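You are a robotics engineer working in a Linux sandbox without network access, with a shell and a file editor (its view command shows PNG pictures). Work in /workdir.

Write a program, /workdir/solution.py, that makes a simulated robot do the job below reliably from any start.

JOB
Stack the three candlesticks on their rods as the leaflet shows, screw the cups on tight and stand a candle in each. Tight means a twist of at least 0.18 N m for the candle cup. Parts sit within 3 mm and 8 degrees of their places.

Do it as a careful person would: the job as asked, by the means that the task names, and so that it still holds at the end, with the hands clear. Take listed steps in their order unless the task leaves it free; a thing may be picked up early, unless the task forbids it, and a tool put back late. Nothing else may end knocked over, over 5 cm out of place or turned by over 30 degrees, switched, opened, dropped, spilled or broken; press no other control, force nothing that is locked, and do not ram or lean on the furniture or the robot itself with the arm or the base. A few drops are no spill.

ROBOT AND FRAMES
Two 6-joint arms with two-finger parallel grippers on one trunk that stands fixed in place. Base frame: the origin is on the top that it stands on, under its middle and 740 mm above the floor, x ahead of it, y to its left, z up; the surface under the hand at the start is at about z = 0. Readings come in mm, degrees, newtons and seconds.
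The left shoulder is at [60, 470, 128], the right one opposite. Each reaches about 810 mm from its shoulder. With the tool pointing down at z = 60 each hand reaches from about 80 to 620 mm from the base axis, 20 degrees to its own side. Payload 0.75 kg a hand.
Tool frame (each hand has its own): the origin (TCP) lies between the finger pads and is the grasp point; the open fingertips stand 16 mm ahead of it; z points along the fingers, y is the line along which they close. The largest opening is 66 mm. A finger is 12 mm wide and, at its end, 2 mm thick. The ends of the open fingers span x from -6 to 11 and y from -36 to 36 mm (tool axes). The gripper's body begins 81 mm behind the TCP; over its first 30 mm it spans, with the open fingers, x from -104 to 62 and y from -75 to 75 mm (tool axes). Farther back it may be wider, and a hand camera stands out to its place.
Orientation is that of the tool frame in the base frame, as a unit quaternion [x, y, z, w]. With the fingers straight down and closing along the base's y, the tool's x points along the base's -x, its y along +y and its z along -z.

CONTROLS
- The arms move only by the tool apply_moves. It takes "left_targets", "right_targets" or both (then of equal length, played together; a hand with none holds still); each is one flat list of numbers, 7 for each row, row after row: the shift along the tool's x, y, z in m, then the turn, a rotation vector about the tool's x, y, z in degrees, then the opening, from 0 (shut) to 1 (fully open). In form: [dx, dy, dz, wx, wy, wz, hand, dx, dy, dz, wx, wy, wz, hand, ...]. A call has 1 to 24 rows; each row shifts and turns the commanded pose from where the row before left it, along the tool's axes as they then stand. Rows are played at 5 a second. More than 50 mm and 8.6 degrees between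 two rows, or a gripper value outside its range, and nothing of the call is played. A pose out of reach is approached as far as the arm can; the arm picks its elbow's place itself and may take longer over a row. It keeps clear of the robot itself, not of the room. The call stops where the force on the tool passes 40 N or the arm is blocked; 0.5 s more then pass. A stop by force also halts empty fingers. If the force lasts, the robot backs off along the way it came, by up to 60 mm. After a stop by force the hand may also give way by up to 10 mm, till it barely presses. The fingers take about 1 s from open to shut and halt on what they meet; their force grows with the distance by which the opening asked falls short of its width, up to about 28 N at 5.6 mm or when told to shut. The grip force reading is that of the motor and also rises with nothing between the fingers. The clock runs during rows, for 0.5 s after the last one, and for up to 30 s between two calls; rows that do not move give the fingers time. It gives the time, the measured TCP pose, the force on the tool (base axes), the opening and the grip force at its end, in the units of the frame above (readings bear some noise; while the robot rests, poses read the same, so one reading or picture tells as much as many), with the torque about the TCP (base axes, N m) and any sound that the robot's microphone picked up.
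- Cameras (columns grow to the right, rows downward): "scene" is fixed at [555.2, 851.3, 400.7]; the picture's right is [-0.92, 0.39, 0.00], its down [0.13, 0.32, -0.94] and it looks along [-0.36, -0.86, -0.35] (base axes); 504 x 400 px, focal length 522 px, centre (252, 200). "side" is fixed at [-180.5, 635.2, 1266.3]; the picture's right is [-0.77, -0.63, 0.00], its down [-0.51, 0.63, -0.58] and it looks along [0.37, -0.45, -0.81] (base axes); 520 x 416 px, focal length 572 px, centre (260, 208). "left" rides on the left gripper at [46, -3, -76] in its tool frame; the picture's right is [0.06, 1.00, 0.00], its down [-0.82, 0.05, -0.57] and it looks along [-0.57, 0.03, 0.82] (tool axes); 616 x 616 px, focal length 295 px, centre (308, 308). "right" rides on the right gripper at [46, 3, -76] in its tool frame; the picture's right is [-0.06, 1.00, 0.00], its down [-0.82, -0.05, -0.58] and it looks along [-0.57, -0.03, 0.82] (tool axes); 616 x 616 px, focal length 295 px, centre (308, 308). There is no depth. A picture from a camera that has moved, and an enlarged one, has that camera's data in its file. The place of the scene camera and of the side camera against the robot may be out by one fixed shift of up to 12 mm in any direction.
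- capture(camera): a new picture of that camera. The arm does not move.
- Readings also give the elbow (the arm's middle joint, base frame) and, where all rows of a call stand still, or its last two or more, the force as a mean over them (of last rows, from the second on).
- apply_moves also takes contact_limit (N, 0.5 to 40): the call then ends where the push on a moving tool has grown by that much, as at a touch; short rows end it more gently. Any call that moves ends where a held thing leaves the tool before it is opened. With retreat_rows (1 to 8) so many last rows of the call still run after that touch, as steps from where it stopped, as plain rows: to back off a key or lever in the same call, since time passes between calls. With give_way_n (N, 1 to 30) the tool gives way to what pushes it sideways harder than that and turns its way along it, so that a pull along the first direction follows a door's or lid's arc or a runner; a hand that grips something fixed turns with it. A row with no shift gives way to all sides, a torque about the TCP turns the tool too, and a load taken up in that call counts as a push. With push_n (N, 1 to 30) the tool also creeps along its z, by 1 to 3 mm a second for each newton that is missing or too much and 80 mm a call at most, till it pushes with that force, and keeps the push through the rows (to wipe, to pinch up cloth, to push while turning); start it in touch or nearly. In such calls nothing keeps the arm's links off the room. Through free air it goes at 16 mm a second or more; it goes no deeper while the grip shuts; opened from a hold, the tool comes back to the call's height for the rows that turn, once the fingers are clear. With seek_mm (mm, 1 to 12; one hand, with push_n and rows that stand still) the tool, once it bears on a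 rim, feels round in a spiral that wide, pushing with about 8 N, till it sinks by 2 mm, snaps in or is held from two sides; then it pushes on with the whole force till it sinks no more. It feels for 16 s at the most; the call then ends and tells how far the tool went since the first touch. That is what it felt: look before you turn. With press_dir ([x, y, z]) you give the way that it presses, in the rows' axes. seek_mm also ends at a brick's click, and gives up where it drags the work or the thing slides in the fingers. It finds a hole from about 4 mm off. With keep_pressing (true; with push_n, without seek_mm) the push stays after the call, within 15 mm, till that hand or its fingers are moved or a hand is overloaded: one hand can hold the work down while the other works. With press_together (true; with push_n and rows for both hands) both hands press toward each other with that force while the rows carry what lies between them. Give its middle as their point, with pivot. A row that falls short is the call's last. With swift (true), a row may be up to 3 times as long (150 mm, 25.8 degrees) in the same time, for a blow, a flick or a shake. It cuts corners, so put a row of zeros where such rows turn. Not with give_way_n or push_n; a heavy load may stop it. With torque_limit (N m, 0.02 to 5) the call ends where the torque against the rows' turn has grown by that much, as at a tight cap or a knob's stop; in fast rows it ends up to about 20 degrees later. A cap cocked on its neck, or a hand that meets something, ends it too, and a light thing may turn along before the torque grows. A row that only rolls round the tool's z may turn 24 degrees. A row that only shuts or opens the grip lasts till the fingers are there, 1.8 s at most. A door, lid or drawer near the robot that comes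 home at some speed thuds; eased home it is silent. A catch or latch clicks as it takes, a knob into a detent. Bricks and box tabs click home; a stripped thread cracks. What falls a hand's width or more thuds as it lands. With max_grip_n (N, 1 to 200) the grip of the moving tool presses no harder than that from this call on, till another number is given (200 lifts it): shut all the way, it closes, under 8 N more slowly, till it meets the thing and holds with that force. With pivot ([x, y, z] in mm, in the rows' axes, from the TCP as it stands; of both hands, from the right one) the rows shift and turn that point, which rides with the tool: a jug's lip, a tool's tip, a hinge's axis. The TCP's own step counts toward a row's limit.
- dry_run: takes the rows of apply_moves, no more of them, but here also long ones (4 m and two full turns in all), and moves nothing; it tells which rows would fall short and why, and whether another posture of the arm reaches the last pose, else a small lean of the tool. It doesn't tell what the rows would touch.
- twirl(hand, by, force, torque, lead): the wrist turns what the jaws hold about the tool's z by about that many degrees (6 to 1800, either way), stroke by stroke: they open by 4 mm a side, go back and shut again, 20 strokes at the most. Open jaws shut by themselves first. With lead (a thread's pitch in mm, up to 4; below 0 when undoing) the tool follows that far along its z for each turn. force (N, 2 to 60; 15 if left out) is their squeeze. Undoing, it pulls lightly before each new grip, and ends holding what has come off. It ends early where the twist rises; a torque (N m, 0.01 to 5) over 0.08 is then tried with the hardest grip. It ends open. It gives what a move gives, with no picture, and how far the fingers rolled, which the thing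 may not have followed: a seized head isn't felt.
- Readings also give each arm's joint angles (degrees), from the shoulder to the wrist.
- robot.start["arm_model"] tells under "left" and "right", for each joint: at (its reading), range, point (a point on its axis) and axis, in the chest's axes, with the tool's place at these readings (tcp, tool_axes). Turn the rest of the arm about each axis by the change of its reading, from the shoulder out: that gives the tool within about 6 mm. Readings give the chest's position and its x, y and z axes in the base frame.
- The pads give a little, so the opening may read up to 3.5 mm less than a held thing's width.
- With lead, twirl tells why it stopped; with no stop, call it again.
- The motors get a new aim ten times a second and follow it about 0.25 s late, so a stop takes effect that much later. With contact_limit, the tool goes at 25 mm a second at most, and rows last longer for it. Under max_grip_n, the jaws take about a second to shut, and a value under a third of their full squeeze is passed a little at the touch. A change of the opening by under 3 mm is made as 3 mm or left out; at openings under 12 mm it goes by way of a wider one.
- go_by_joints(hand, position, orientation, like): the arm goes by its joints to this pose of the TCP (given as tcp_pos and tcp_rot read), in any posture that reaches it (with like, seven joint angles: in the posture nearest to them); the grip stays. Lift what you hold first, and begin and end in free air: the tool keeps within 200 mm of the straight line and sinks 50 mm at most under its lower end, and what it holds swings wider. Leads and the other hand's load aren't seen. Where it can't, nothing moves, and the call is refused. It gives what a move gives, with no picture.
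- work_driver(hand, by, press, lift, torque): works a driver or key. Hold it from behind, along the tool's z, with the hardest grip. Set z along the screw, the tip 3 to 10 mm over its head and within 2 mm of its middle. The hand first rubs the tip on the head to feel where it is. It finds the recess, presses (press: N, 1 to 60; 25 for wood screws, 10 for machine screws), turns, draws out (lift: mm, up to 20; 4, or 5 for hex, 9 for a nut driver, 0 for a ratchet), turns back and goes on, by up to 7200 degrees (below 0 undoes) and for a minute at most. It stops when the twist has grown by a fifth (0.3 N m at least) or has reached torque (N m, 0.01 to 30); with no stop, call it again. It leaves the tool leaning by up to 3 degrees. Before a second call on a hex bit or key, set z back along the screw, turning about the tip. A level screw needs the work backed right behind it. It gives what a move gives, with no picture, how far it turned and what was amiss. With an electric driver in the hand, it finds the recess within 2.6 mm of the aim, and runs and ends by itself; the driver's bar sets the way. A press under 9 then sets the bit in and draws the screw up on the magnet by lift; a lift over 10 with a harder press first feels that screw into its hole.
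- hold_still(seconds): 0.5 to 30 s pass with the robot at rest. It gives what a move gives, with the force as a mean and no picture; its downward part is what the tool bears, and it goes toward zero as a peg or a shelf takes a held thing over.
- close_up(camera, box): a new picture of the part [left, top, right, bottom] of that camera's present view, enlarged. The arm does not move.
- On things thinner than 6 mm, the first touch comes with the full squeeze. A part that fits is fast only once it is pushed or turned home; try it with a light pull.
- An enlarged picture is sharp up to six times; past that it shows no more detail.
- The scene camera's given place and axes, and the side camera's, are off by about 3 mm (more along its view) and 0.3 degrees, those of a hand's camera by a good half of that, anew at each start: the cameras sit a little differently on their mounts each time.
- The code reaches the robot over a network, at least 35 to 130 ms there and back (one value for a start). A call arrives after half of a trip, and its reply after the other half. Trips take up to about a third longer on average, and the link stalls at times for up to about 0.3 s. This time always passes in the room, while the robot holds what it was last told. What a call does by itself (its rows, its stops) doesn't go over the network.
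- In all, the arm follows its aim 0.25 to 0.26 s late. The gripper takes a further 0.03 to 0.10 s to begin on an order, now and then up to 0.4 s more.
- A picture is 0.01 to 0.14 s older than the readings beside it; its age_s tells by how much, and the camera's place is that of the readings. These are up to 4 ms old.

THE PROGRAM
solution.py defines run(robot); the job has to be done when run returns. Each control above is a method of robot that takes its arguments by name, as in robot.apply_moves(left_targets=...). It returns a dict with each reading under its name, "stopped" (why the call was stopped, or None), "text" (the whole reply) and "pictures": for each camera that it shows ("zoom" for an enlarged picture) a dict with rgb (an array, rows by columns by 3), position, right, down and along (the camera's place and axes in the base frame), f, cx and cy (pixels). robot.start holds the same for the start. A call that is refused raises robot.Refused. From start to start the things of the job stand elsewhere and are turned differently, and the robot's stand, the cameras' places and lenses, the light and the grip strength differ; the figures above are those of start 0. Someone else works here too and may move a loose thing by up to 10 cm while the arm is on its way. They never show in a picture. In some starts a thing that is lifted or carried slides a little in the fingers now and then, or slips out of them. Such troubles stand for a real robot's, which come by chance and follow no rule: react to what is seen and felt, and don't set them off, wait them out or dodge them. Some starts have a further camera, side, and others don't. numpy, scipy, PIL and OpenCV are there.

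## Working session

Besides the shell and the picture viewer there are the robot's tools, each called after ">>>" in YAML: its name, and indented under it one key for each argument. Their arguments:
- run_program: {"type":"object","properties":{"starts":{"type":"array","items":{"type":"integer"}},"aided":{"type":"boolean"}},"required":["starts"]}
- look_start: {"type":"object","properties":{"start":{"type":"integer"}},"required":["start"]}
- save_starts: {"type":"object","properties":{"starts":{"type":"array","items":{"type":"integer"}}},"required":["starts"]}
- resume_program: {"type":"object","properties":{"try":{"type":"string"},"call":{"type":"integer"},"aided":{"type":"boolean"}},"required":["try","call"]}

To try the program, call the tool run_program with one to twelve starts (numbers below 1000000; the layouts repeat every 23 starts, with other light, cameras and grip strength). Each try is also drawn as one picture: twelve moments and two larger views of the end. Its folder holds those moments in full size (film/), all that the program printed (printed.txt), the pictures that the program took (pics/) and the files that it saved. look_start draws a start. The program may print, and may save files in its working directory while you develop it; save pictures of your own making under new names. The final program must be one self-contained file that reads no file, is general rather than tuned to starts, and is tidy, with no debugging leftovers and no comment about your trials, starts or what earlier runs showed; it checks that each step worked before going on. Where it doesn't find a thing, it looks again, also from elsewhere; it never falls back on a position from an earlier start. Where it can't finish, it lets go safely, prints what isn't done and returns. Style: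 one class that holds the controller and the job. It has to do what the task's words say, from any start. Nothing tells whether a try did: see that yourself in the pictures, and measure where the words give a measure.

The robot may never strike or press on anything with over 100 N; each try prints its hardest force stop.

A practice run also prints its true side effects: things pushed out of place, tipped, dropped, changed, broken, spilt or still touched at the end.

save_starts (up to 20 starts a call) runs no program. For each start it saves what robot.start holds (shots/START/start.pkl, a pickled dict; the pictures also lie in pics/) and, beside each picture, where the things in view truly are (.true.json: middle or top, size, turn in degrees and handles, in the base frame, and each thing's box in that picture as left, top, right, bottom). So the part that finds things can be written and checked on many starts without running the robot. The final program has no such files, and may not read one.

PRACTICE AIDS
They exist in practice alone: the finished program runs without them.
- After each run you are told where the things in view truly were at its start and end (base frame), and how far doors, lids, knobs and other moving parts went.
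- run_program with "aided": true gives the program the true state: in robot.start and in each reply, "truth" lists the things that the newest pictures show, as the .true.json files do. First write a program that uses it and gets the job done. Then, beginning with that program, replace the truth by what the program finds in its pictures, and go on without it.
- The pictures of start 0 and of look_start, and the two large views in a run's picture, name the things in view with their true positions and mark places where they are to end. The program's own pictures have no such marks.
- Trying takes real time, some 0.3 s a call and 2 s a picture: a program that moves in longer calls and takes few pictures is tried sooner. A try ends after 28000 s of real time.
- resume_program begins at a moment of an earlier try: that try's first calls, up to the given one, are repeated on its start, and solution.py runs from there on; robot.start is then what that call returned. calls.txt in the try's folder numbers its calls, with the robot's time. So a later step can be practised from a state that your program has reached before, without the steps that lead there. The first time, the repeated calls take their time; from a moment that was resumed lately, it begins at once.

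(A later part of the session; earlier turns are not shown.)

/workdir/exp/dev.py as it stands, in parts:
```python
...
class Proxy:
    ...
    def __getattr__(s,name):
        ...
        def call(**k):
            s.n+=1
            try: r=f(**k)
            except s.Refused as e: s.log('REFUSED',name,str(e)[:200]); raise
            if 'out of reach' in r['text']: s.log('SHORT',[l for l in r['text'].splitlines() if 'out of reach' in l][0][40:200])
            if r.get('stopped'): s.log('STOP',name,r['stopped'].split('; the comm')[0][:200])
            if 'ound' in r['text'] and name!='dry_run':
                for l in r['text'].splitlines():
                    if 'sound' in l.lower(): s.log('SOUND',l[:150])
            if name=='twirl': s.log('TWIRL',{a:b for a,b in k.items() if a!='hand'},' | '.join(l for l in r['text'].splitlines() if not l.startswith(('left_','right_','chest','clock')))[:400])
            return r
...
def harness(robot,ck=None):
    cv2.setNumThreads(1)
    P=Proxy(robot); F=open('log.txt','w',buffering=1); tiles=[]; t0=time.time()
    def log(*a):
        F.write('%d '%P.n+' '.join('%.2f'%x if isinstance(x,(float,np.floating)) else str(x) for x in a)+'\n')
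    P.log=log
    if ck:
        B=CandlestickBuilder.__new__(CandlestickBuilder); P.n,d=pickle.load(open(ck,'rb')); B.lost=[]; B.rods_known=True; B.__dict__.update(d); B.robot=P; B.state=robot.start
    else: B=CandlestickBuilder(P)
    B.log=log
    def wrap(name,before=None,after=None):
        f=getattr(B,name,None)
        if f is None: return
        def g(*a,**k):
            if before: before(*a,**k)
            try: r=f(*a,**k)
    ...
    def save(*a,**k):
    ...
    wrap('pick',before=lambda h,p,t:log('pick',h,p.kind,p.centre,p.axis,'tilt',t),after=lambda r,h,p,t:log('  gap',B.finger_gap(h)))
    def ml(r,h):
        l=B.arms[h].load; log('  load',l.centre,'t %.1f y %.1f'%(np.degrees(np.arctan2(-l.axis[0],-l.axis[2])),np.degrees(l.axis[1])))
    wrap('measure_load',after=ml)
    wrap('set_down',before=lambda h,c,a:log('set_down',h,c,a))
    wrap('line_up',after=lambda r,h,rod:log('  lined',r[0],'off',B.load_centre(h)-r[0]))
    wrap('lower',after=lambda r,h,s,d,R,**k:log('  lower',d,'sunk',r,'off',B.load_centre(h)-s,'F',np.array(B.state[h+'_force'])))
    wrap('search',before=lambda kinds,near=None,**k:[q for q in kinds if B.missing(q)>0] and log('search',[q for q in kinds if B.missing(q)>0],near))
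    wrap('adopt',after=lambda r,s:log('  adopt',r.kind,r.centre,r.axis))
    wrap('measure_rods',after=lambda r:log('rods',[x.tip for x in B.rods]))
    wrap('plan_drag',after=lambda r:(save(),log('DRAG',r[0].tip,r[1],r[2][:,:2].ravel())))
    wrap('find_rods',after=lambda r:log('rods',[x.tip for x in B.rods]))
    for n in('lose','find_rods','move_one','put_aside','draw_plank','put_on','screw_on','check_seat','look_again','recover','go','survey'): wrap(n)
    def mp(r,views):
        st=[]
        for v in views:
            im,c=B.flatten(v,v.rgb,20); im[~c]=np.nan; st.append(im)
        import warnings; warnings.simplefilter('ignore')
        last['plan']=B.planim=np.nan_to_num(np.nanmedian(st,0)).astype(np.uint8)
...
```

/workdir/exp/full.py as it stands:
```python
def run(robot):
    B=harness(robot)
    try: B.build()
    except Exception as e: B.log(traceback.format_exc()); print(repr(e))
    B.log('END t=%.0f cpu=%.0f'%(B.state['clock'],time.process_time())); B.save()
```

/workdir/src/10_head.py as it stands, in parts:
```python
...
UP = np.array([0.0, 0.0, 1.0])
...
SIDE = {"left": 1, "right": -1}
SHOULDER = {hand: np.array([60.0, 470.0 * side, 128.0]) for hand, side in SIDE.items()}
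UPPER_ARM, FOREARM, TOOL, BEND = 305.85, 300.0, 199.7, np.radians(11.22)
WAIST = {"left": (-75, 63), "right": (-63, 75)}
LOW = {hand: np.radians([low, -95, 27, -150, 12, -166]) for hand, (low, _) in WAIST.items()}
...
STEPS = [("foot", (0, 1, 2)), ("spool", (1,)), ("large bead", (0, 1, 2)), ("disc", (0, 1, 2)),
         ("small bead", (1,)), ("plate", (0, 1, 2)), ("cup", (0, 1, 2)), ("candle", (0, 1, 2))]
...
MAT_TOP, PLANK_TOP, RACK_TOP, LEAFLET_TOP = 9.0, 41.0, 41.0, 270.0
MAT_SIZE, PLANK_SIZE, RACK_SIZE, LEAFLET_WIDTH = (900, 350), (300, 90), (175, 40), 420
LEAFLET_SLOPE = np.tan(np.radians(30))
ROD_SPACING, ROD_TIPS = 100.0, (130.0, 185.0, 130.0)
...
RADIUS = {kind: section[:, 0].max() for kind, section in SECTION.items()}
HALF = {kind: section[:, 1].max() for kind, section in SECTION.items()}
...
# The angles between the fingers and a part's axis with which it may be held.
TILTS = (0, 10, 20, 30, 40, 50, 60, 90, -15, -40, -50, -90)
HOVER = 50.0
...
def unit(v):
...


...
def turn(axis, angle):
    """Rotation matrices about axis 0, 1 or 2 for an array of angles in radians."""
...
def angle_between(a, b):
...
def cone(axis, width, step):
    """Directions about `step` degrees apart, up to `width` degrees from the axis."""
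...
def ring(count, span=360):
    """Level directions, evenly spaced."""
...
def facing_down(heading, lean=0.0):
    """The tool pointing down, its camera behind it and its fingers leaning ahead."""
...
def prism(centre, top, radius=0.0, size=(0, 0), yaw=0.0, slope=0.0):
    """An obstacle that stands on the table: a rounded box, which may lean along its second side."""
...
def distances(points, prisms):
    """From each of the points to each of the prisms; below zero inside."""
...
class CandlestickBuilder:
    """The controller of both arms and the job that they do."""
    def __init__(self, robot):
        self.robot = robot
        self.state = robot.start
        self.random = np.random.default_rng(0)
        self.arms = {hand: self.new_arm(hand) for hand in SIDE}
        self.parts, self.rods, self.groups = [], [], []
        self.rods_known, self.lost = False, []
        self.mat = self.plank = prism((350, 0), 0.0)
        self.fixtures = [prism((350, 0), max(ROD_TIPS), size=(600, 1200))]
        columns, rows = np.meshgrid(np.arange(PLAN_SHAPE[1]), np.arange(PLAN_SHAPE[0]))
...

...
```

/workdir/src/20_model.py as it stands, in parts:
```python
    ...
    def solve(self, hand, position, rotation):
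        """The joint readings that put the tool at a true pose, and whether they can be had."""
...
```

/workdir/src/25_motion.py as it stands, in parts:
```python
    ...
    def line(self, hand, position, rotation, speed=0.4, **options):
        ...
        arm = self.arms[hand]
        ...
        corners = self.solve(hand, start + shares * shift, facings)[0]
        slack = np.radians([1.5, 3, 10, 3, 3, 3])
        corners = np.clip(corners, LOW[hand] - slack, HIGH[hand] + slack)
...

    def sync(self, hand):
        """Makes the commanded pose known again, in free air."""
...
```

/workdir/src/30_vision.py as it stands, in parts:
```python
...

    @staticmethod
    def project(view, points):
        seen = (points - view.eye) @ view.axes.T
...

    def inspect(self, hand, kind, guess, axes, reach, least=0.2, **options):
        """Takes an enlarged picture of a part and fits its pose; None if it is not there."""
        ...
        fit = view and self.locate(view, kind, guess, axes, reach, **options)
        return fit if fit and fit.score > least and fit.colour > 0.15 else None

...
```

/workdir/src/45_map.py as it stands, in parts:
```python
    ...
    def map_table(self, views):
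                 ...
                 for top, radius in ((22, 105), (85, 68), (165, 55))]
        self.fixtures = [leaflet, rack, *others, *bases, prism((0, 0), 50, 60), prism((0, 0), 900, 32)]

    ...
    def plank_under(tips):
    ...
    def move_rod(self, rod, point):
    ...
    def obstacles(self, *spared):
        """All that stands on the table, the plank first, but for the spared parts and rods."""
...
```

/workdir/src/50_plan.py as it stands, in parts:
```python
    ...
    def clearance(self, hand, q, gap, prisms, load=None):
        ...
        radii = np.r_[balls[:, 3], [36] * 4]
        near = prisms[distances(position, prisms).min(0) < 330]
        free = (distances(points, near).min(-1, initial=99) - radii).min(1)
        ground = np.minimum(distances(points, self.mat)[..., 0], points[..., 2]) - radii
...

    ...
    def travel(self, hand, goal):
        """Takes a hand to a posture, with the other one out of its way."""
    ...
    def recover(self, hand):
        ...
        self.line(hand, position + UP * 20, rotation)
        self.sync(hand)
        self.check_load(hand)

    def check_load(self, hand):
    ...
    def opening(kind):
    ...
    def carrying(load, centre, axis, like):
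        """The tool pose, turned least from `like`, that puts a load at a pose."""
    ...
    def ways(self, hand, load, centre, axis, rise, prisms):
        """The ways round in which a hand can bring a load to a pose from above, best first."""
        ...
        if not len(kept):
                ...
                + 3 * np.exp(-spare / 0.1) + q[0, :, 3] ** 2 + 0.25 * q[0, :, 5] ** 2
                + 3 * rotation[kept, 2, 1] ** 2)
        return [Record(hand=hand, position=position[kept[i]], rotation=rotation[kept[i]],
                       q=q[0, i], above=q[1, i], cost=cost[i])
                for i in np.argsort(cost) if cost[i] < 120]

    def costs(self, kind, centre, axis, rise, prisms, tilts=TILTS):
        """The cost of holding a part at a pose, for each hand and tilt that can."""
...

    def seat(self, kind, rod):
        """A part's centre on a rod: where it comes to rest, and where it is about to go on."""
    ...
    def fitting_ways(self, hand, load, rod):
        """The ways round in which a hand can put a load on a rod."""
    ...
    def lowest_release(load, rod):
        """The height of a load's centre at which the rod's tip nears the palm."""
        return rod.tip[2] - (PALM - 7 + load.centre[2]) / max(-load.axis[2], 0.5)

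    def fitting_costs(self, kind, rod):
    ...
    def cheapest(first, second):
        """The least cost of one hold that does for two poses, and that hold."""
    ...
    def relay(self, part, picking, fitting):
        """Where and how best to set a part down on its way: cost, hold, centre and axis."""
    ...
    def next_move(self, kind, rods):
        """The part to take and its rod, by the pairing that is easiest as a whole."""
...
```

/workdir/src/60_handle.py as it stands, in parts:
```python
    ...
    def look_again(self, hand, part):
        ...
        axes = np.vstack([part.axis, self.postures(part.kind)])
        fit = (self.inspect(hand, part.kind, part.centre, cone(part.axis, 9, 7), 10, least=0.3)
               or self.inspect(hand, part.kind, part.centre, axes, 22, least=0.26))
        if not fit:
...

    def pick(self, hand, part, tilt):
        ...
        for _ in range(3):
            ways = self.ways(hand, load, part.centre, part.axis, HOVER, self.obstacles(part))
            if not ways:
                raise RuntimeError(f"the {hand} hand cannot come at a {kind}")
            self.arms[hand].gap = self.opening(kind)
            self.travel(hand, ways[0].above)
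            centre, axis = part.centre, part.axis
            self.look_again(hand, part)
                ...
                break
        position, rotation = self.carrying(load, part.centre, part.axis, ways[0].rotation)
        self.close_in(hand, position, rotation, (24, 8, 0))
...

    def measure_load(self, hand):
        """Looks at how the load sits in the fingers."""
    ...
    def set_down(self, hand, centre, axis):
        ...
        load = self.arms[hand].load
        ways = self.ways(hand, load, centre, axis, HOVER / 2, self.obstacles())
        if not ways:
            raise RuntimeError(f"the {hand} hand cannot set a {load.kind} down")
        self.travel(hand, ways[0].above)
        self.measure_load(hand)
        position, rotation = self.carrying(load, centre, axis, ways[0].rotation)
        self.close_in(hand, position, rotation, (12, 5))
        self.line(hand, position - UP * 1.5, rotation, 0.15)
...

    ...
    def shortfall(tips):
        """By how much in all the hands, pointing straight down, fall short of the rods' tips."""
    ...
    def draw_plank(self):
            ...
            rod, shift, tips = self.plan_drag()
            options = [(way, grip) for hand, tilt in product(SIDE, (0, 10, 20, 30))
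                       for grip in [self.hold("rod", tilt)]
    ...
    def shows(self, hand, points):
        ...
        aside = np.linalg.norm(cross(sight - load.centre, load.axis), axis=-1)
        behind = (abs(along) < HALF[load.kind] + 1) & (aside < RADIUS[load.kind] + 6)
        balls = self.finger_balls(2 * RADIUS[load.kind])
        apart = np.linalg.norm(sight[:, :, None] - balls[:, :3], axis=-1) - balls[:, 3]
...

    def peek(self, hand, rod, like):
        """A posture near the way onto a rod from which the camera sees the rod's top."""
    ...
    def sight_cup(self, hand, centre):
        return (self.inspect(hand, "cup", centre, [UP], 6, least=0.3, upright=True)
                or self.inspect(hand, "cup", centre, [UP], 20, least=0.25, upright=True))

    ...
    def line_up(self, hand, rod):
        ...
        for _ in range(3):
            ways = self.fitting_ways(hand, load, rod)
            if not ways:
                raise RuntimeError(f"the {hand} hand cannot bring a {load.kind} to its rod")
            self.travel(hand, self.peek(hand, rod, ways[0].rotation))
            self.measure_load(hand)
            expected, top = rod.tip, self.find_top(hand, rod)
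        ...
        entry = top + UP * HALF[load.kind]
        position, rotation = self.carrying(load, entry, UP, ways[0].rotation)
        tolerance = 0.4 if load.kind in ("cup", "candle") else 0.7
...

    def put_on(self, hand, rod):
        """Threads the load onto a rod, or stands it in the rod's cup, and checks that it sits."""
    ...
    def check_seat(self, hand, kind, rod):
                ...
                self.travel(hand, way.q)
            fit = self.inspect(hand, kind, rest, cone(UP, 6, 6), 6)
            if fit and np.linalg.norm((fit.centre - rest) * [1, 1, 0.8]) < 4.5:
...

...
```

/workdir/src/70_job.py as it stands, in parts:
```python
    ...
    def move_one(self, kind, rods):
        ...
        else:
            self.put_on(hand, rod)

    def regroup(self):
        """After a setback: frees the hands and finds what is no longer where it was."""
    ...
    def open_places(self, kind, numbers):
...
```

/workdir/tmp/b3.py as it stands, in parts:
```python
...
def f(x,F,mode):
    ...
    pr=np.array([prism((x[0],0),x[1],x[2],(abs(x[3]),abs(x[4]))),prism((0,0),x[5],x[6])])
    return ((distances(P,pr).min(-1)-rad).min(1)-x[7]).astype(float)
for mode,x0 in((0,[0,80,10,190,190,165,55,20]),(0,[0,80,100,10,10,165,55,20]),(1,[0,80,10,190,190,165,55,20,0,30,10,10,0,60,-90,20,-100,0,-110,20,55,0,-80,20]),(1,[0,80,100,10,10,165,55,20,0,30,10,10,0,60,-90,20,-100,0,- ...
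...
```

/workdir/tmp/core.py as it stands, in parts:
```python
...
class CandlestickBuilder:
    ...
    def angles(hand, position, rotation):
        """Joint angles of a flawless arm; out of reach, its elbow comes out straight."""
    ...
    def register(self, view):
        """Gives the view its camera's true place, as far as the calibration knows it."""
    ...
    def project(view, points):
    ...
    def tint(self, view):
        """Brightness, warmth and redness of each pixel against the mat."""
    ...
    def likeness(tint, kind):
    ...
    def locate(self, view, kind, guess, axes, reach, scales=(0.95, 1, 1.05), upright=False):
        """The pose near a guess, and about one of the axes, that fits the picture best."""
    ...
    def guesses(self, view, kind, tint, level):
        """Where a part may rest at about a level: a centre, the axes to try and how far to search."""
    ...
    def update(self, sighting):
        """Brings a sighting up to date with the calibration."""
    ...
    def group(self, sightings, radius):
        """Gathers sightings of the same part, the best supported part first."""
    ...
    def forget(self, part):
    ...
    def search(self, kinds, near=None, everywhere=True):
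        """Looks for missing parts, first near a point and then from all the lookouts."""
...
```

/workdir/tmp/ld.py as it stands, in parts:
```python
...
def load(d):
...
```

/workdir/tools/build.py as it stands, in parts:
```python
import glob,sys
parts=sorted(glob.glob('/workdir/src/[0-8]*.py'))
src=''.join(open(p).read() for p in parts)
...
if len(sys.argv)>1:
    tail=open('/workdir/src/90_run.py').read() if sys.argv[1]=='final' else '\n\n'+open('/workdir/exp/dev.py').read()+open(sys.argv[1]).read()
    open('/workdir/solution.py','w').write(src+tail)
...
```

```bash
cd /workdir; python3 - <<'E'
import cv2,numpy as np,glob
fs=['runs/028_start69/tiles/%04d.jpg'%n for n in(904,932,961,986,907,958)]+['runs/028_start82/tiles/1092.jpg']
cv2.imwrite('tmp/m.png',np.hstack([cv2.imread(f) for f in fs]))
import re,collections
S=collections.defaultdict(list)
for f in glob.glob('runs/028_*/log.txt'):
    for l in open(f):
        m=re.search(r'inspect (.*) (OK|REJECTED) sc (\S+) col (\S+) at \[(.*?)\] d \[(.*?)\]',l)
        if m: S[m.group(1),np.linalg.norm(np.array(m.group(6).split(),float))<6].append((float(m.group(3)),float(m.group(4))))
for k in sorted(S):
    a=np.array(S[k]); print(k,len(a),'sc',np.percentile(a[:,0],[0,5,50,100]).round(2),'col',np.percentile(a[:,1],[0,5,50]).round(2))
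E
grep -h REJ runs/028_*/log.txt | grep -v "candle\|cup" | cut -c1-130
```

```text
('candle', np.True_) 51 sc [0.24 0.3  0.38 0.52] col [0.03 0.04 0.29]
('cup', np.True_) 149 sc [0.23 0.25 0.4  0.57] col [0.66 0.7  0.83]
('disc', np.False_) 2 sc [0.06 0.06 0.07 0.08] col [0.   0.   0.02]
('disc', np.True_) 65 sc [0.23 0.36 0.47 0.58] col [0.41 0.68 0.8 ]
('foot', np.False_) 2 sc [0.04 0.04 0.04 0.05] col [0. 0. 0.]
('foot', np.True_) 72 sc [0.21 0.32 0.38 0.46] col [0.04 0.24 0.67]
('large bead', np.False_) 1 sc [0.3 0.3 0.3 0.3] col [0.64 0.64 0.64]
('large bead', np.True_) 94 sc [0.29 0.32 0.4  0.48] col [0.32 0.47 0.72]
('plate', np.True_) 48 sc [0.44 0.47 0.52 0.62] col [0.43 0.54 0.7 ]
('rod', np.False_) 11 sc [0.33 0.36 0.47 0.54] col [1. 1. 1.]
('rod', np.True_) 193 sc [0.32 0.38 0.48 0.59] col [1. 1. 1.]
('small bead', np.True_) 35 sc [0.38 0.42 0.49 0.61] col [0.59 0.61 0.81]
('spool', np.True_) 24 sc [0.35 0.4  0.5  0.52] col [0.83 0.84 0.86]
450   inspect disc REJECTED sc 0.06 col 0.04 at [255.3 370.1  10.6] d [16.9  2.3 -4.3] tilt 6.6
451   inspect disc REJECTED sc 0.08 col 0.00 at [254.1 370.4  17.8] d [15.6  2.6  2.9] tilt 3.7
362   inspect foot REJECTED sc 0.04 col 0.00 at [312.4 154.2  21.5] d [ 7.9 -9.5  0.4] tilt 5.0
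363   inspect foot REJECTED sc 0.05 col 0.00 at [311.3 154.9  20.4] d [ 6.8 -8.9 -0.7] tilt 27.7
372   inspect foot REJECTED sc 0.40 col 0.04 at [173.1 254.4  68.2] d [0.3 0.4 0.3] tilt 0.4
477   inspect large bead REJECTED sc 0.29 col 0.75 at [124.4  13.9  17.9] d [-1.3 -0.4  0.4] tilt 31.1
```

View /workdir/tmp/m.png

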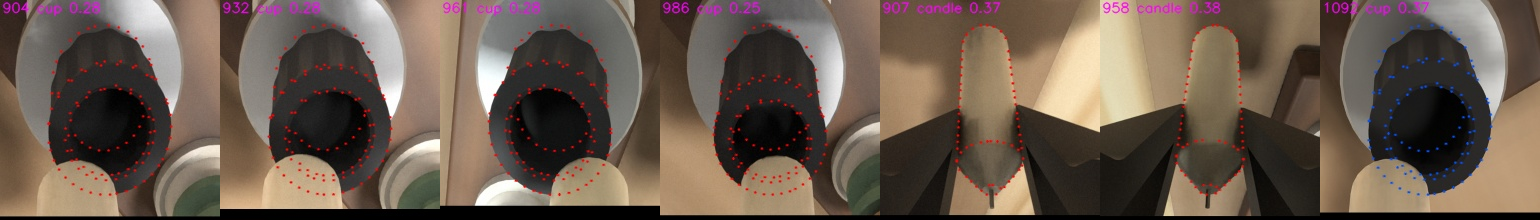

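```bash
cd /workdir; grep -h SOUND runs/028_*/log.txt | cut -c1-120 | head; for s in 69 73 74 82; do echo == $s; grep "twist to\|MOVE cup" runs/028_start$s/log.txt | awk '/MOVE/{printf "\n"} /twist/{ if($5=="T") next; printf "%s(%s):%s ", $4,$5,$7}'; echo; done; grep -h "inspect cup OK" runs/028_start69/log.txt | sed -n '2,12p' | cut -c1-100
```

```text
== 69

166(0.08):0.02 166(0.08):0.06 166(0.08):0.08 166(0.08):0.13 153(0.08):-0.27 -24(0.26):-0.19 -21(1.00):0.42 
166(0.08):0.04 165(0.08):0.08 165(0.08):0.12 165(0.08):0.05 129(0.08):-0.20 -15(0.26):-0.15 -12(1.00):0.45 

165(0.08):0.06 165(0.08):0.00 165(0.08):0.04 165(0.08):0.06 149(0.08):-0.27 -23(0.26):-0.03 -19(1.00):0.39 
== 73

166(0.08):0.06 166(0.08):0.06 166(0.08):0.10 166(0.08):0.00 166(0.08):0.10 -136(0.08):-0.35 -16(0.26):-0.31 -14(1.00):0.41 
166(0.08):0.04 165(0.08):0.08 165(0.08):0.06 166(0.08):0.03 149(0.08):-0.23 -19(0.26):-0.18 -15(1.00):0.44 
















== 74

166(0.08):0.04 166(0.08):0.05 166(0.08):-0.01 166(0.08):0.06 103(0.08):-0.22 -11(0.26):-0.25 -7(1.00):0.45 
166(0.08):0.02 165(0.08):0.04 165(0.08):0.05 165(0.08):0.00 153(0.08):-0.25 -18(0.26):-0.15 -14(1.00):0.41 
















== 82

165(0.08):0.08 165(0.08):0.06 165(0.08):0.05 165(0.08):0.07 165(0.08):0.15 -162(0.08):-0.19 -3(0.26):-0.33 -0(1.00):0.42 
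166(0.08):0.04 166(0.08):0.08 166(0.08):0.06 165(0.08):0.06 148(0.08):-0.18 -17(0.26):-0.10 -13(1.00):0.43 

166(0.08):0.02 166(0.08):0.02 166(0.08):0.00 166(0.08):0.03 116(0.08):-0.18 -17(0.26):-0.25 -13(1.00):0.44 
614   inspect cup OK sc 0.35 col 0.80 at [465.  -83.8  72.3] d [ 0.1 -0.4 -0.2] tilt 0.4
616   inspect cup OK sc 0.32 col 0.73 at [332.6 -43.6 218. ] d [-0.1 -0.   0.1] tilt 0.7
625   inspect cup OK sc 0.34 col 0.82 at [320.  -60.9 195.7] d [-0.1 -0.1 -0.2] tilt 0.3
629   inspect cup OK sc 0.33 col 0.71 at [319.6 -61.2 195.7] d [-0.3 -0.2 -0. ] tilt 0.0
640   inspect cup OK sc 0.33 col 0.69 at [319.5 -61.3 194.5] d [-0.2 -0.1 -1.2] tilt 0.0
652   inspect cup OK sc 0.34 col 0.70 at [318.7 -61.8 193.4] d [-0.8 -0.4 -1.1] tilt 0.0
663   inspect cup OK sc 0.33 col 0.75 at [318.3 -62.4 192.1] d [-0.4 -0.7 -1.3] tilt 0.0
679   inspect cup OK sc 0.36 col 0.81 at [316.9 -63.6 191. ] d [-1.4 -1.2 -1.1] tilt 0.0
693   inspect cup OK sc 0.42 col 0.92 at [316.5 -64.1 191.4] d [-0.4 -0.5  0.9] tilt 0.0
695   inspect cup OK sc 0.40 col 0.87 at [ 461.1 -298.8   26.9] d [-0.3 -0.6  1.3] tilt 0.9
701   inspect cup OK sc 0.32 col 0.79 at [ 460.9 -300.    74.2] d [ 0.4 -0.3 -0.1] tilt 0.9
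```

```bash
cd /workdir; grep -h SOUND runs/*/log.txt | cut -c1-150 | head -5; grep -ho "TWIRL.*" runs/*/log.txt | cut -c1-300 | head -3; python3 - <<'E'
import re
def sub(f,a,b,n=1):
    s=open(f).read(); assert s.count(a)>=1,(f,a); open(f,'w').write(s.replace(a,b) if n==0 else s.replace(a,b,n))
sub('src/10_head.py','WAIST = {"left": (-75, 63), "right": (-63, 75)}','WAIST = {"left": (-76, 64), "right": (-64, 76)}')
sub('src/25_motion.py','slack = np.radians([1.5, 3, 10, 3, 3, 3])','slack = np.radians([0.8, 3, 10, 3, 3, 3])')
sub('src/10_head.py','TILTS = (0, 10, 20, 30, 40, 50, 60, 90, -15, -40, -50, -90)','TILTS = (0, 10, 20, 30, 40, 50, 60, 75, 90, 115, -15, -40, -50, -75, -90, -115)')
sub('src/10_head.py','MAT_SIZE, PLANK_SIZE','WALL_GAP = 190.0\nMAT_SIZE, PLANK_SIZE')
sub('src/45_map.py','''        self.fixtures = [leaflet, rack, *others, *bases, prism((0, 0), 50, 60), prism((0, 0), 900, 32)]''',
'''        post = [prism((0, 0), 50, 60), prism((0, 0), 900, 32)]
        wall = prism(self.mat[:2] + turn(2, self.mat[6])[:2, 0] * (MAT_SIZE[0] / 2 + WALL_GAP + 200),
                     2000, size=(400, 2000), yaw=self.mat[6])
        self.fixtures = [leaflet, rack, wall, *others, *bases, *post]''')
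sub('src/50_plan.py','''        near = prisms[distances(position, prisms).min(0) < 330]
''','''        housing = [prism(SHOULDER[hand] + [42, 0, 0], 86, 67, (0, 61)), prism(SHOULDER[hand], 132, 57)]
        near = np.vstack([prisms[distances(position, prisms).min(0) < 330], housing])
''')
sub('src/50_plan.py','.min(-1, initial=99)','.min(-1)')
sub('src/50_plan.py','''                + 3 * rotation[kept, 2, 1] ** 2)
''','''                + 3 * rotation[kept, 2, 1] ** 2
                + sum(12 * np.exp(-((q[0] - way.q) ** 2).sum(1) / 0.15)
                      for way in self.shunned if way.hand == hand))
''')
sub('src/50_plan.py','''    def costs(self, kind''','''    def choose(self, ways, task):
        """The best of the ways; it is noted, to be shunned if a setback follows."""
        if not ways:
            raise RuntimeError(f"there is no way to {task}")
        self.chosen = ways[:1]
        return ways[0]

    def costs(self, kind''')
sub('src/20_model.py','self.rods_known, self.lost = False, []','self.rods_known, self.lost, self.chosen, self.shunned = False, [], [], []')
sub('src/60_handle.py','''            ways = self.ways(hand, load, part.centre, part.axis, HOVER, self.obstacles(part))
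            if not ways:
                raise RuntimeError(f"the {hand} hand cannot come at a {kind}")
            self.arms[hand].gap = self.opening(kind)
            self.travel(hand, ways[0].above)
''','''            way = self.choose(self.ways(hand, load, part.centre, part.axis, HOVER, self.obstacles(part)),
                              f"come at a {kind}")
            self.arms[hand].gap = self.opening(kind)
            self.travel(hand, way.above)
''')
sub('src/60_handle.py','part.centre, part.axis, ways[0].rotation)','part.centre, part.axis, way.rotation)')
sub('src/60_handle.py','''        ways = self.ways(hand, load, centre, axis, HOVER / 2, self.obstacles())
        if not ways:
            raise RuntimeError(f"the {hand} hand cannot set a {load.kind} down")
        self.travel(hand, ways[0].above)
        self.measure_load(hand)
        position, rotation = self.carrying(load, centre, axis, ways[0].rotation)
''','''        way = self.choose(self.ways(hand, load, centre, axis, HOVER / 2, self.obstacles()),
                          f"set a {load.kind} down")
        self.travel(hand, way.above)
        self.measure_load(hand)
        position, rotation = self.carrying(load, centre, axis, way.rotation)
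''')
sub('src/60_handle.py','''            ways = self.fitting_ways(hand, load, rod)
            if not ways:
                raise RuntimeError(f"the {hand} hand cannot bring a {load.kind} to its rod")
            self.travel(hand, self.peek(hand, rod, ways[0].rotation))
''','''            way = self.choose(self.fitting_ways(hand, load, rod), f"bring a {load.kind} to its rod")
            self.travel(hand, self.peek(hand, rod, way.rotation))
''')
sub('src/60_handle.py','self.carrying(load, entry, UP, ways[0].rotation)','self.carrying(load, entry, UP, way.rotation)')
sub('src/70_job.py','''            self.put_on(hand, rod)
''','''            self.put_on(hand, rod)
        self.chosen, self.shunned = [], self.shunned if spot else []
''')
sub('src/70_job.py','''                    self.sync(hand)
''','''                    self.sync(hand)
            self.chosen, self.shunned = [], self.shunned + self.chosen
''')
# thresholds
sub('src/30_vision.py','reach, least=0.2, **options):','reach, least=0.19, colour=0.0, **options):')
sub('src/30_vision.py','fit.score > least and fit.colour > 0.15 else','fit.score > least and fit.colour >= colour else')
sub('src/60_handle.py','''cone(part.axis, 9, 7), 10, least=0.3)
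               or self.inspect(hand, part.kind, part.centre, axes, 22, least=0.26))''','''cone(part.axis, 9, 7), 10, 0.3, 0.1)
               or self.inspect(hand, part.kind, part.centre, axes, 22, 0.24, 0.1))''')
sub('src/60_handle.py','''[UP], 6, least=0.3, upright=True)
                or self.inspect(hand, "cup", centre, [UP], 20, least=0.25, upright=True))''','''[UP], 6, 0.26, 0.3, upright=True)
                or self.inspect(hand, "cup", centre, [UP], 20, 0.19, 0.3, upright=True))''')
sub('src/60_handle.py','fit = self.inspect(hand, kind, rest, cone(UP, 6, 6), 6)','fit = self.inspect(hand, kind, rest, cone(UP, 6, 6), 6, colour=0.05)')
sub('src/60_handle.py','''        behind = (abs(along) < HALF[load.kind] + 1) & (aside < RADIUS[load.kind] + 6)
''','''        margin = RADIUS["cup"] - 2 if load.kind == "candle" else 6
        behind = (abs(along) < HALF[load.kind] + 1) & (aside < RADIUS[load.kind] + margin)
''')
# drag
s=open('src/60_handle.py').read()
a=s.index('    @staticmethod\n    def shortfall'); b=s.index('            options = [(way, grip) for hand')
s=s[:a]+'''    def shortfall(self, tips):
        """By how much in all the hands, pointing straight down, fall short of the rods' tips."""
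        lacks = []
        for hand, side in SIDE.items():
            offsets = tips + UP * (TOOL + 55) - SHOULDER[hand]
            waist = self.solve(hand, tips + UP * 20, facing_down(0))[0][:, 0] * -side
            beyond = (waist - np.radians(max(np.abs(WAIST[hand])) - 1.5)) * np.hypot(*offsets.T[:2])
            lacks.append(np.maximum(np.linalg.norm(offsets, axis=1) - 597, beyond))
        return np.maximum(np.min(lacks, 0), 0).sum()

    def plan_drag(self, origin):
        """The rod to draw the plank by, the shift, and where the rods' tips will then be."""
        tips, options = np.array([rod.tip for rod in self.rods]), []
        for number, way, length in product(range(3), ring(24), range(5, 66, 5)):
            moved = tips + way * length
            if number != 1:
                trail = tips[number] + (tips[1] - tips[number]) * 2.4
                along = unit((trail - moved[number]) * [1, 1, 0])
                spacing = abs(np.arange(3) - number)[:, None] * ROD_SPACING
                moved[:, :2] = (moved[number] + along * spacing)[:, :2]
            if (np.linalg.norm(moved[1] - origin[1]) > 42
                    or angle_between(moved[2] - moved[0], origin[2] - origin[0]) > 18):
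                continue
            plank = self.plank_under(moved)
            crowding = sum(max(RADIUS[part.kind] + 6 - distances(part.centre * [1, 1, 0], plank)[0], 0)
                           for part in self.parts)
            cost = 2 * self.shortfall(moved) + 0.2 * np.linalg.norm(moved - tips) + 0.7 * crowding
            options.append((cost, self.rods[number], way * length, moved))
        return min(options, key=lambda option: option[0], default=(0, None, None, tips))[1:]

    def draw_plank(self):
        """Slides the plank a little, by a bare rod, if a cup could not be screwed on where it is."""
        origin = np.array([rod.tip for rod in self.rods])
        for _ in range(3):
            lack = self.shortfall(np.array([rod.tip for rod in self.rods]))
            if lack < 3:
                return
            rod, shift, tips = self.plan_drag(origin)
            if self.shortfall(tips) > lack - 2:
                return
'''+s[b:]
open('src/60_handle.py','w').write(s)
# harness
sub('exp/dev.py',"B.lost=[]; B.rods_known=True;","B.lost=[]; B.rods_known=True; B.chosen=[]; B.shunned=[];")
sub('exp/dev.py',"wrap('plan_drag',after=lambda r:(save(),log('DRAG',r[0].tip,r[1],r[2][:,:2].ravel())))","wrap('plan_drag',after=lambda r,o:(save(),log('DRAG',r[0] and r[0].tip,r[1],r[2][:,:2].ravel())))")
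s=open('exp/dev.py').read(); a=s.index("            if 'ound' in r['text']"); b=s.index("            return r\n        return call")
s=s[:a]+'''            for l in r['text'].splitlines():
                if name in('apply_moves','go_by_joints') and not l.startswith(('left_','right_','chest','clock','stopped')) and 'out of reach' not in l: s.log('TEXT',l[:150])
'''+s[b:]
open('exp/dev.py','w').write(s)
E
python3 tools/build.py exp/full.py; python3 - <<'E'
import pickle
s=pickle.load(open('/workdir/shots/4/start.pkl','rb')); print([l[:40] for l in s['text'].splitlines()])
E
cat > tmp/p4.py <<'E'
from ld import *
import os
def ck(f):
    n,d=pickle.load(open(f,'rb')); B=CandlestickBuilder.__new__(CandlestickBuilder); B.chosen=[];B.shunned=[]; B.__dict__.update(d)
    if not any(x[2]==2000 for x in B.fixtures): B.fixtures.append(prism(B.mat[:2] + turn(2, B.mat[6])[:2, 0] * (MAT_SIZE[0] / 2 + WALL_GAP + 200),2000, size=(400, 2000), yaw=B.mat[6]))
    return B
def plan(B,verbose=14):
    o=np.array([r.tip for r in B.rods]); lack=B.shortfall(o)
    if lack>3 and not B.rods[0].stack:
        rod,sh,t=B.plan_drag(o); print('  drag',lack,rod.tip,sh,B.shortfall(t),(t-o)[:,:2].ravel())
        for r,x in zip(B.rods,t): B.move_rod(r,x)
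    for kind,nums in STEPS:
        for _ in range(12):
            rods=B.open_places(kind,nums)
            if not rods: break
            outer=[r for r in rods if r is not B.rods[1]]
            part,rod,picking,fitting=B.next_move(kind,outer if outer and kind=='candle' else rods); c,key=B.cheapest(picking,fitting)
            txt='%s %s ax%s -> %s: %.1f %s'%(kind,part.centre.round(),part.axis,rod.tip.round(),c,key); spot=None
            if c>25:
                r=B.relay(part,picking,fitting); txt+=' relay %.1f %s %s %s'%r
                if r[0]+10<c: spot=r[2:]; c=r[0]
            if c>verbose or (spot and (part.axis[2]<.7)): print('   ',txt)
            if spot: part.centre,part.axis=spot; continue
            B.forget(part); rest=B.seat(kind,rod)[0]; rod.stack.append(Record(kind=kind,height=rest[2])); rod.top=rest[2]+HALF[kind]
if __name__=='__main__':
  for d in sys.argv[1:]:
    f=sorted(glob.glob(f'runs/{d}/ck_*.pkl'),key=lambda f:int(f.split('_')[-1][:-4]))[0]; B=ck(f); print(d,np.degrees(B.mat[6]),B.fixtures[-1][:2]); t=time.process_time(); plan(B,18); print(round(time.process_time()-t))
E
export OMP_NUM_THREADS=1; python3 tmp/p4.py 028_start{69,73,74} > tmp/a.txt 2>&1 & python3 tmp/p4.py 028_start{82,84,89} > tmp/b.txt 2>&1; wait; cat tmp/a.txt tmp/b.txt | cut -c1-190
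```

```text
TWIRL {'by': 720, 'lead': 1.25, 'torque': 0.25} stopped: the force on the tool changed by as much as was asked; the commanded pose is now the measured one | fingers rolled: 293.0 | strokes: 3
TWIRL {'by': 720, 'lead': 1.25, 'torque': 0.25} fingers rolled: 200.0 | strokes: 4
TWIRL {'by': 720, 'lead': 1.25, 'torque': 0.25} fingers rolled: 3.0 | strokes: 3
1808 lines
['clock: 0.0', 'left_tcp_pos: [303.7, 183.3, 265.3]', 'left_tcp_rot: [0.0, 1.0, 0.004, -0.003]', 'left_force: [-0.7, -0.2, -0.3]', 'left_wrist_torque: [-0.01, 0.01, 0.03]', 'left_finger_gap: 66.0', 'left_gripper_force: 0.1', 'left_joint angles: [49.6, 4.2, 0.0, 77.7', 'left_elbow: [113.0, 408.0, 423.2]', 'right_tcp_pos: [340.3, -97.2, 233.0]', 'right_tcp_rot: [-0.001, 1.0, -0.005, -0.', 'right_force: [-0.9, -0.2, -1.1]', 'right_wrist_torque: [0.04, -0.03, 0.01]', 'right_finger_gap: 66.0', 'right_gripper_force: 0.0', 'right_joint angles: [53.0, 23.5, 0.0, 56', 'right_elbow: [164.9, -331.0, 380.0]', 'chest position: [-0.1, -0.1, 128.0]', 'chest axes: [[1.0, 0.0004, 0.0], [-0.000']
028_start69 -89.2 [ 361.3 -899.2]
4
028_start73 -90.40000000000002 [ 349.9 -911. ]
Traceback (most recent call last):
  File "/workdir/tmp/p4.py", line 27, in <module>
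    f=sorted(glob.glob(f'runs/{d}/ck_*.pkl'),key=lambda f:int(f.split('_')[-1][:-4]))[0]; B=ck(f); print(d,np.degrees(B.mat[6]),B.fixtures[-1][:2]); t=time.process_time(); plan(B,18); print(
                                                                                                                                                                            ~~~~^^^^^^
  File "/workdir/tmp/p4.py", line 10, in plan
    rod,sh,t=B.plan_drag(o); print('  drag',lack,rod.tip,sh,B.shortfall(t),(t-o)[:,:2].ravel())
             ~~~~~~~~~~~^^^
TypeError: CandlestickBuilder.plan_drag() takes 1 positional argument but 2 were given
028_start82 -90.40000000000002 [ 342.8 -845.9]
    small bead [244. 416.  14.] ax[-0.8 -0.6  0.1] -> [317. -65. 185.]: 1000.0 None relay 45.9 ('left', -90) [230. 160.  23.] [0.7 0.7 0. ]
    small bead [230. 160.  23.] ax[0.7 0.7 0. ] -> [317. -65. 185.]: 1000.0 None relay 7.5 ('left', -40) [230.  160.   19.5] [0. 0. 1.]
    candle [ 197. -565.   11.] ax[-0. -1.  0.] -> [317.  36. 130.]: 1000.0 None relay 66.5 ('right', 115) [450. -80.  20.] [0. 1. 0.]
    candle [ 540. -216.   17.] ax[ 0.  -1.  -0.1] -> [317. -65. 185.]: 1000.0 None relay 1001.2 None [ 450. -180.   49.] [0. 0. 1.]
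16
028_start84 -90.40000000000002 [ 345.3 -858.5]
Traceback (most recent call last):
  File "/workdir/tmp/p4.py", line 27, in <module>
    f=sorted(glob.glob(f'runs/{d}/ck_*.pkl'),key=lambda f:int(f.split('_')[-1][:-4]))[0]; B=ck(f); print(d,np.degrees(B.mat[6]),B.fixtures[-1][:2]); t=time.process_time(); plan(B,18); print(
                                                                                                                                                                            ~~~~^^^^^^
  File "/workdir/tmp/p4.py", line 10, in plan
    rod,sh,t=B.plan_drag(o); print('  drag',lack,rod.tip,sh,B.shortfall(t),(t-o)[:,:2].ravel())
             ~~~~~~~~~~~^^^
TypeError: CandlestickBuilder.plan_drag() takes 1 positional argument but 2 were givenTraceback (most recent call last):
  File "<stdin>", line 31, in <module>
  File "<stdin>", line 3, in sub
AssertionError: ('src/20_model.py', 'self.rods_known, self.lost = False, []')
```

```bash
cd /workdir; cat > tmp/ed.py <<'E'
def sub(f,a,b,n=1):
    f=f if '/' in f else [x for x in __import__('glob').glob('/workdir/src/'+f+'*.py')][0]
    s=open(f).read(); assert s.count(a)>=1,(f,a); open(f,'w').write(s.replace(a,b) if n==0 else s.replace(a,b,n))
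def cut(f,a,b,new):
    f=f if '/' in f else [x for x in __import__('glob').glob('/workdir/src/'+f+'*.py')][0]
    s=open(f).read(); i=s.index(a); j=s.index(b,i) if b else len(s); open(f,'w').write(s[:i]+new+s[j:])
E
python3 - <<'E'
import sys; sys.path.insert(0,'tmp')
from ed import *
sub('src/10_head.py','self.rods_known, self.lost = False, []','self.rods_known, self.lost, self.chosen, self.shunned = False, [], [], []')
sub('src/60_handle.py','''            ways = self.ways(hand, load, part.centre, part.axis, HOVER, self.obstacles(part))
            if not ways:
                raise RuntimeError(f"the {hand} hand cannot come at a {kind}")
            self.arms[hand].gap = self.opening(kind)
            self.travel(hand, ways[0].above)
''','''            ways = self.ways(hand, load, part.centre, part.axis, HOVER, self.obstacles(part))
            way = self.choose(ways, f"come at a {kind}")
            self.arms[hand].gap = self.opening(kind)
            self.travel(hand, way.above)
''')
sub('src/60_handle.py','part.centre, part.axis, ways[0].rotation)','part.centre, part.axis, way.rotation)')
sub('src/60_handle.py','''        ways = self.ways(hand, load, centre, axis, HOVER / 2, self.obstacles())
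        if not ways:
            raise RuntimeError(f"the {hand} hand cannot set a {load.kind} down")
        self.travel(hand, ways[0].above)
        self.measure_load(hand)
        position, rotation = self.carrying(load, centre, axis, ways[0].rotation)
''','''        way = self.choose(self.ways(hand, load, centre, axis, HOVER / 2, self.obstacles()),
                          f"set a {load.kind} down")
        self.travel(hand, way.above)
        self.measure_load(hand)
        position, rotation = self.carrying(load, centre, axis, way.rotation)
''')
sub('src/60_handle.py','''            ways = self.fitting_ways(hand, load, rod)
            if not ways:
                raise RuntimeError(f"the {hand} hand cannot bring a {load.kind} to its rod")
            self.travel(hand, self.peek(hand, rod, ways[0].rotation))
''','''            way = self.choose(self.fitting_ways(hand, load, rod), f"bring a {load.kind} to its rod")
            self.travel(hand, self.peek(hand, rod, way.rotation))
''')
sub('src/60_handle.py','self.carrying(load, entry, UP, ways[0].rotation)','self.carrying(load, entry, UP, way.rotation)')
sub('src/70_job.py','''            self.put_on(hand, rod)
''','''            self.put_on(hand, rod)
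        self.chosen, self.shunned = [], self.shunned if spot else []
''')
sub('src/70_job.py','''                    self.sync(hand)
''','''                    self.sync(hand)
            self.chosen, self.shunned = [], self.shunned + self.chosen
''')
sub('src/30_vision.py','reach, least=0.2, **options):','reach, least=0.19, colour=0.0, **options):')
sub('src/30_vision.py','fit.score > least and fit.colour > 0.15 else','fit.score > least and fit.colour >= colour else')
sub('src/60_handle.py','''cone(part.axis, 9, 7), 10, least=0.3)
               or self.inspect(hand, part.kind, part.centre, axes, 22, least=0.26))''','''cone(part.axis, 9, 7), 10, 0.3, 0.1)
               or self.inspect(hand, part.kind, part.centre, axes, 22, 0.24, 0.1))''')
sub('src/60_handle.py','''[UP], 6, least=0.3, upright=True)
                or self.inspect(hand, "cup", centre, [UP], 20, least=0.25, upright=True))''','''[UP], 6, 0.26, 0.3, upright=True)
                or self.inspect(hand, "cup", centre, [UP], 20, 0.19, 0.3, upright=True))''')
sub('src/60_handle.py','fit = self.inspect(hand, kind, rest, cone(UP, 6, 6), 6)','fit = self.inspect(hand, kind, rest, cone(UP, 6, 6), 6, colour=0.05)')
sub('src/60_handle.py','''        behind = (abs(along) < HALF[load.kind] + 1) & (aside < RADIUS[load.kind] + 6)
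''','''        margin = RADIUS["cup"] - 2 if load.kind == "candle" else 6
        behind = (abs(along) < HALF[load.kind] + 1) & (aside < RADIUS[load.kind] + margin)
''')
cut('60','    @staticmethod\n    def shortfall','            options = [(way, grip) for hand','''    def shortfall(self, tips):
        """By how much in all the hands, pointing straight down, fall short of the rods' tips."""
        lacks = []
        for hand, side in SIDE.items():
            offsets = tips + UP * (TOOL + 55) - SHOULDER[hand]
            waist = self.solve(hand, tips + UP * 20, facing_down(0))[0][:, 0] * -side
            beyond = (waist - np.radians(max(np.abs(WAIST[hand])) - 1.5)) * np.hypot(*offsets.T[:2])
            lacks.append(np.maximum(np.linalg.norm(offsets, axis=1) - 597, beyond))
        return np.maximum(np.min(lacks, 0), 0).sum()

    def plan_drag(self, origin):
        """The rod to draw the plank by, the shift, and where the rods' tips will then be."""
        tips, options = np.array([rod.tip for rod in self.rods]), []
        for number, way, length in product(range(3), ring(24), range(5, 66, 5)):
            moved = tips + way * length
            if number != 1:
                trail = tips[number] + (tips[1] - tips[number]) * 2.4
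                along = unit((trail - moved[number]) * [1, 1, 0])
                spacing = abs(np.arange(3) - number)[:, None] * ROD_SPACING
                moved[:, :2] = (moved[number] + along * spacing)[:, :2]
            if (np.linalg.norm(moved[1] - origin[1]) > 42
                    or angle_between(moved[2] - moved[0], origin[2] - origin[0]) > 18):
                continue
            plank = self.plank_under(moved)
            crowding = sum(max(RADIUS[part.kind] + 6 - distances(part.centre * [1, 1, 0], plank)[0], 0)
                           for part in self.parts)
            cost = 2 * self.shortfall(moved) + 0.2 * np.linalg.norm(moved - tips) + 0.7 * crowding
            options.append((cost, self.rods[number], way * length, moved))
        return min(options, key=lambda option: option[0], default=(0, None, None, tips))[1:]

    def draw_plank(self):
        """Slides the plank a little, by a bare rod, if a cup could not be screwed on where it is."""
        origin = np.array([rod.tip for rod in self.rods])
        for _ in range(3):
            lack = self.shortfall(np.array([rod.tip for rod in self.rods]))
            if lack < 3:
                return
            rod, shift, tips = self.plan_drag(origin)
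            if self.shortfall(tips) > lack - 2:
                return
''')
sub('exp/dev.py',"B.lost=[]; B.rods_known=True;","B.lost=[]; B.rods_known=True; B.chosen=[]; B.shunned=[];")
sub('exp/dev.py',"wrap('plan_drag',after=lambda r:(save(),log('DRAG',r[0].tip,r[1],r[2][:,:2].ravel())))","wrap('plan_drag',after=lambda r,o:(save(),log('DRAG',r[0] and r[0].tip,r[1],r[2][:,:2].ravel())))")
cut('exp/dev.py',"            if 'ound' in r['text']","            return r\n        return call",'''            for l in r['text'].splitlines():
                if name in('apply_moves','go_by_joints') and not l.startswith(('left_','right_','chest','clock','stopped')) and 'out of reach' not in l: s.log('TEXT',l[:150])
''')
sub('exp/dev.py',"log('  adopt',r.kind,r.centre,r.axis)","log('  adopt',r.kind,r.centre,r.axis,getattr(s,'support',''),[round(float(x.score),2) for x in getattr(s,'sightings',[])] or getattr(s,'score',''))")
E
python3 tools/build.py exp/full.py; awk '/MOVE/{exit} 1' runs/028_start82/log.txt | grep "adopt\|search" | cut -c1-100; for s in 69 73 74 84 89; do awk '/MOVE/{exit} 1' runs/028_start$s/log.txt | grep "search"; done
```

```text
1813 lines
247   adopt cup [ 376.9 -346.1   26.8] [0. 0. 1.]
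247   adopt plate [356.1 145.5  14.4] [0. 0. 1.]
247   adopt disc [ 309.  -365.2   14.7] [0. 0. 1.]
247   adopt disc [239.7 210.3  14.9] [0. 0. 1.]
247   adopt spool [ 217.6 -220.1   26.3] [0. 0. 1.]
247   adopt disc [333.8 222.6  14.8] [0. 0. 1.]
247   adopt foot [209.3 -35.6  20.8] [0. 0. 1.]
247   adopt cup [495.8 -57.4  26.6] [0. 0. 1.]
247   adopt plate [ 442.4 -464.5   13.7] [0. 0. 1.]
247   adopt cup [494.6 317.   26.9] [0. 0. 1.]
247   adopt candle [ 183.4 -284.8   47.9] [0. 0. 1.]
247   adopt foot [173.7  94.6  20.9] [0. 0. 1.]
247   adopt large bead [414.4 -13.8  22.6] [0. 0. 1.]
247   adopt plate [189.6 385.4  14.9] [0. 0. 1.]
247   adopt foot [489.8 113.3  20.3] [0. 0. 1.]
247   adopt large bead [ 502.1 -335.5   24.9] [0. 0. 1.]
247   adopt small bead [243.8 416.1  12. ] [-0.8 -0.6  0.1]
247   adopt large bead [520.1 256.1  25.3] [0. 0. 1.]
247   adopt candle [ 197.7 -565.    14. ] [-0. -1.  0.]
283 search ['candle'] [ 545.5 -142.6   40.7]
291 search ['candle'] [ 163.5 -233.4   13.5]
309 search ['candle'] [ 542.7 -187.3   43.9]
322 search ['candle'] [ 532.2 -142.9   51.1]
330 search ['candle'] [527.3 -45.1  19.2]
338 search ['candle'] None
411   adopt candle [ 540.  -215.6   17.2] [ 0.  -1.  -0.1]
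290 search ['large bead'] [126.6  14.1  16.4]
295 search ['candle'] [ 163.2 -189.2   18.6]
```

View /workdir/runs/028_start82/map.png

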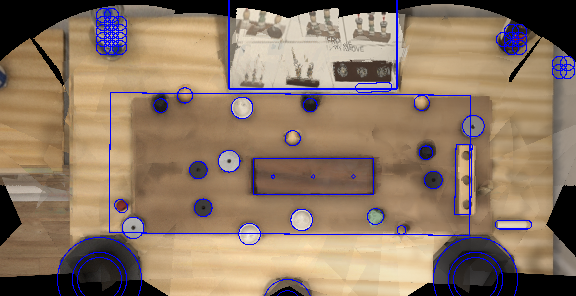

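```bash
cd /workdir; ls runs/028_start82/pics | head -8; ls runs/028_start82/pics | wc -l; cat runs/028_start82/pics/$(ls runs/028_start82/pics | grep 'left.json' | sed -n 3p) | head -c 600; du -sh runs; df -h /workdir | tail -1
```

```text
000_left.json
000_left.png
000_right.json
000_right.png
000_scene.json
000_scene.png
000_side.json
000_side.png
864
{"position": [326.8, 146.0, 337.7], "right": [0.4491, 0.8934, -0.0123], "down": [0.6311, -0.3074, 0.7122], "along": [0.6324, -0.3277, -0.7019], "f": 295.4, "cx": 308.0, "cy": 308.0, "age_s": 0.049}3.5G	runs
/dev/vda        252G  5.0G   77G   7% /
```

```bash
cd /workdir; cat > tmp/lv.py <<'E'
from p4 import *
import json
def first_ck(d): return sorted(glob.glob(f'runs/{d}/ck_*.pkl'),key=lambda f:int(f.split('_')[-1][:-4]))[0]
def wides(d,B,limit=32):
    out=[]
    for f in sorted(glob.glob(f'runs/{d}/pics/*.png'),key=lambda f:int(os.path.basename(f).split('_')[0])):
        n,h=os.path.basename(f)[:-4].split('_')[:2]
        if h not in SIDE or int(n)==0: continue
        j=json.load(open(f[:-4]+'.json')); arm=B.arms[h]; A=np.array([j['right'],j['down'],j['along']])
        u,_,vt=np.linalg.svd(A.T@arm.gaze); R=u@vt; p=np.array(j['position'])-R@arm.eye
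        out.append(B.register(Record(hand=h,q=B.angles(h,p,R),rgb=cv2.imread(f)[:,:,::-1].copy(),f=j['f'],middle=np.array([j['cx'],j['cy']]),n=n)))
        if len(out)==limit: break
    return out
E
cat > tmp/v1.py <<'E'
from lv import *
d='028_start82'; B=ck(first_ck(d)); V=wides(d,B); c=np.array([281,-487,49.]); ims=[]
for v in V:
    u=B.project(v,c+UP*20)
    if v.hand=='right' and (u>30).all() and (u<586).all() and not B.arms[v.hand].fingers[int(u[1]),int(u[0])]:
        t=B.tint(v); g=[x for x in B.guesses(v,'candle',t,9) if np.linalg.norm((x[0]-c)[:2])<50]
        fs=[B.locate(v,'candle',x[0],x[1],x[2],(.95,1.03)) for x in g]; f=B.locate(v,'candle',c,cone(UP,30,8),22,(.95,1.03))
        print(v.n,np.linalg.norm(v.eye-c).round(),[(round(x.score,2),round(x.colour,2),round(x.axis[2],1)) for x in fs],'oracle',round(f.score,2),round(f.colour,2),f.centre)
        cr=lambda im:cv2.resize(cv2.getRectSubPix(im,(90,90),tuple(u)),(180,180))
        ims.append(np.vstack([cr(v.rgb),cr(np.uint8(np.dstack([B.likeness(t,'candle')*255]*3)))]))
cv2.imwrite('tmp/m.png',np.hstack(ims[:8])[:,:,::-1])
E
python3 tmp/v1.py | sed 's/np.float[0-9]*//g'
```

```text
121 294.0 [((0.5), 0.62, (1.0)), ((0.23), 0.1, (-0.0))] oracle 0.5 0.62 [ 280.1 -486.9   45.3]
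172 299.0 [((0.53), 0.69, (1.0)), ((0.23), 0.08, (-0.1))] oracle 0.53 0.69 [ 279.4 -487.4   48.3]
240 451.0 [((0.26), 0.62, (0.9)), ((0.28), 0.33, (1.0))] oracle 0.28 0.33 [ 279.  -498.8   42. ]
265 295.0 [((0.5), 0.65, (1.0)), ((0.25), 0.09, (-0.0))] oracle 0.5 0.65 [ 279.9 -486.9   44.6]
```

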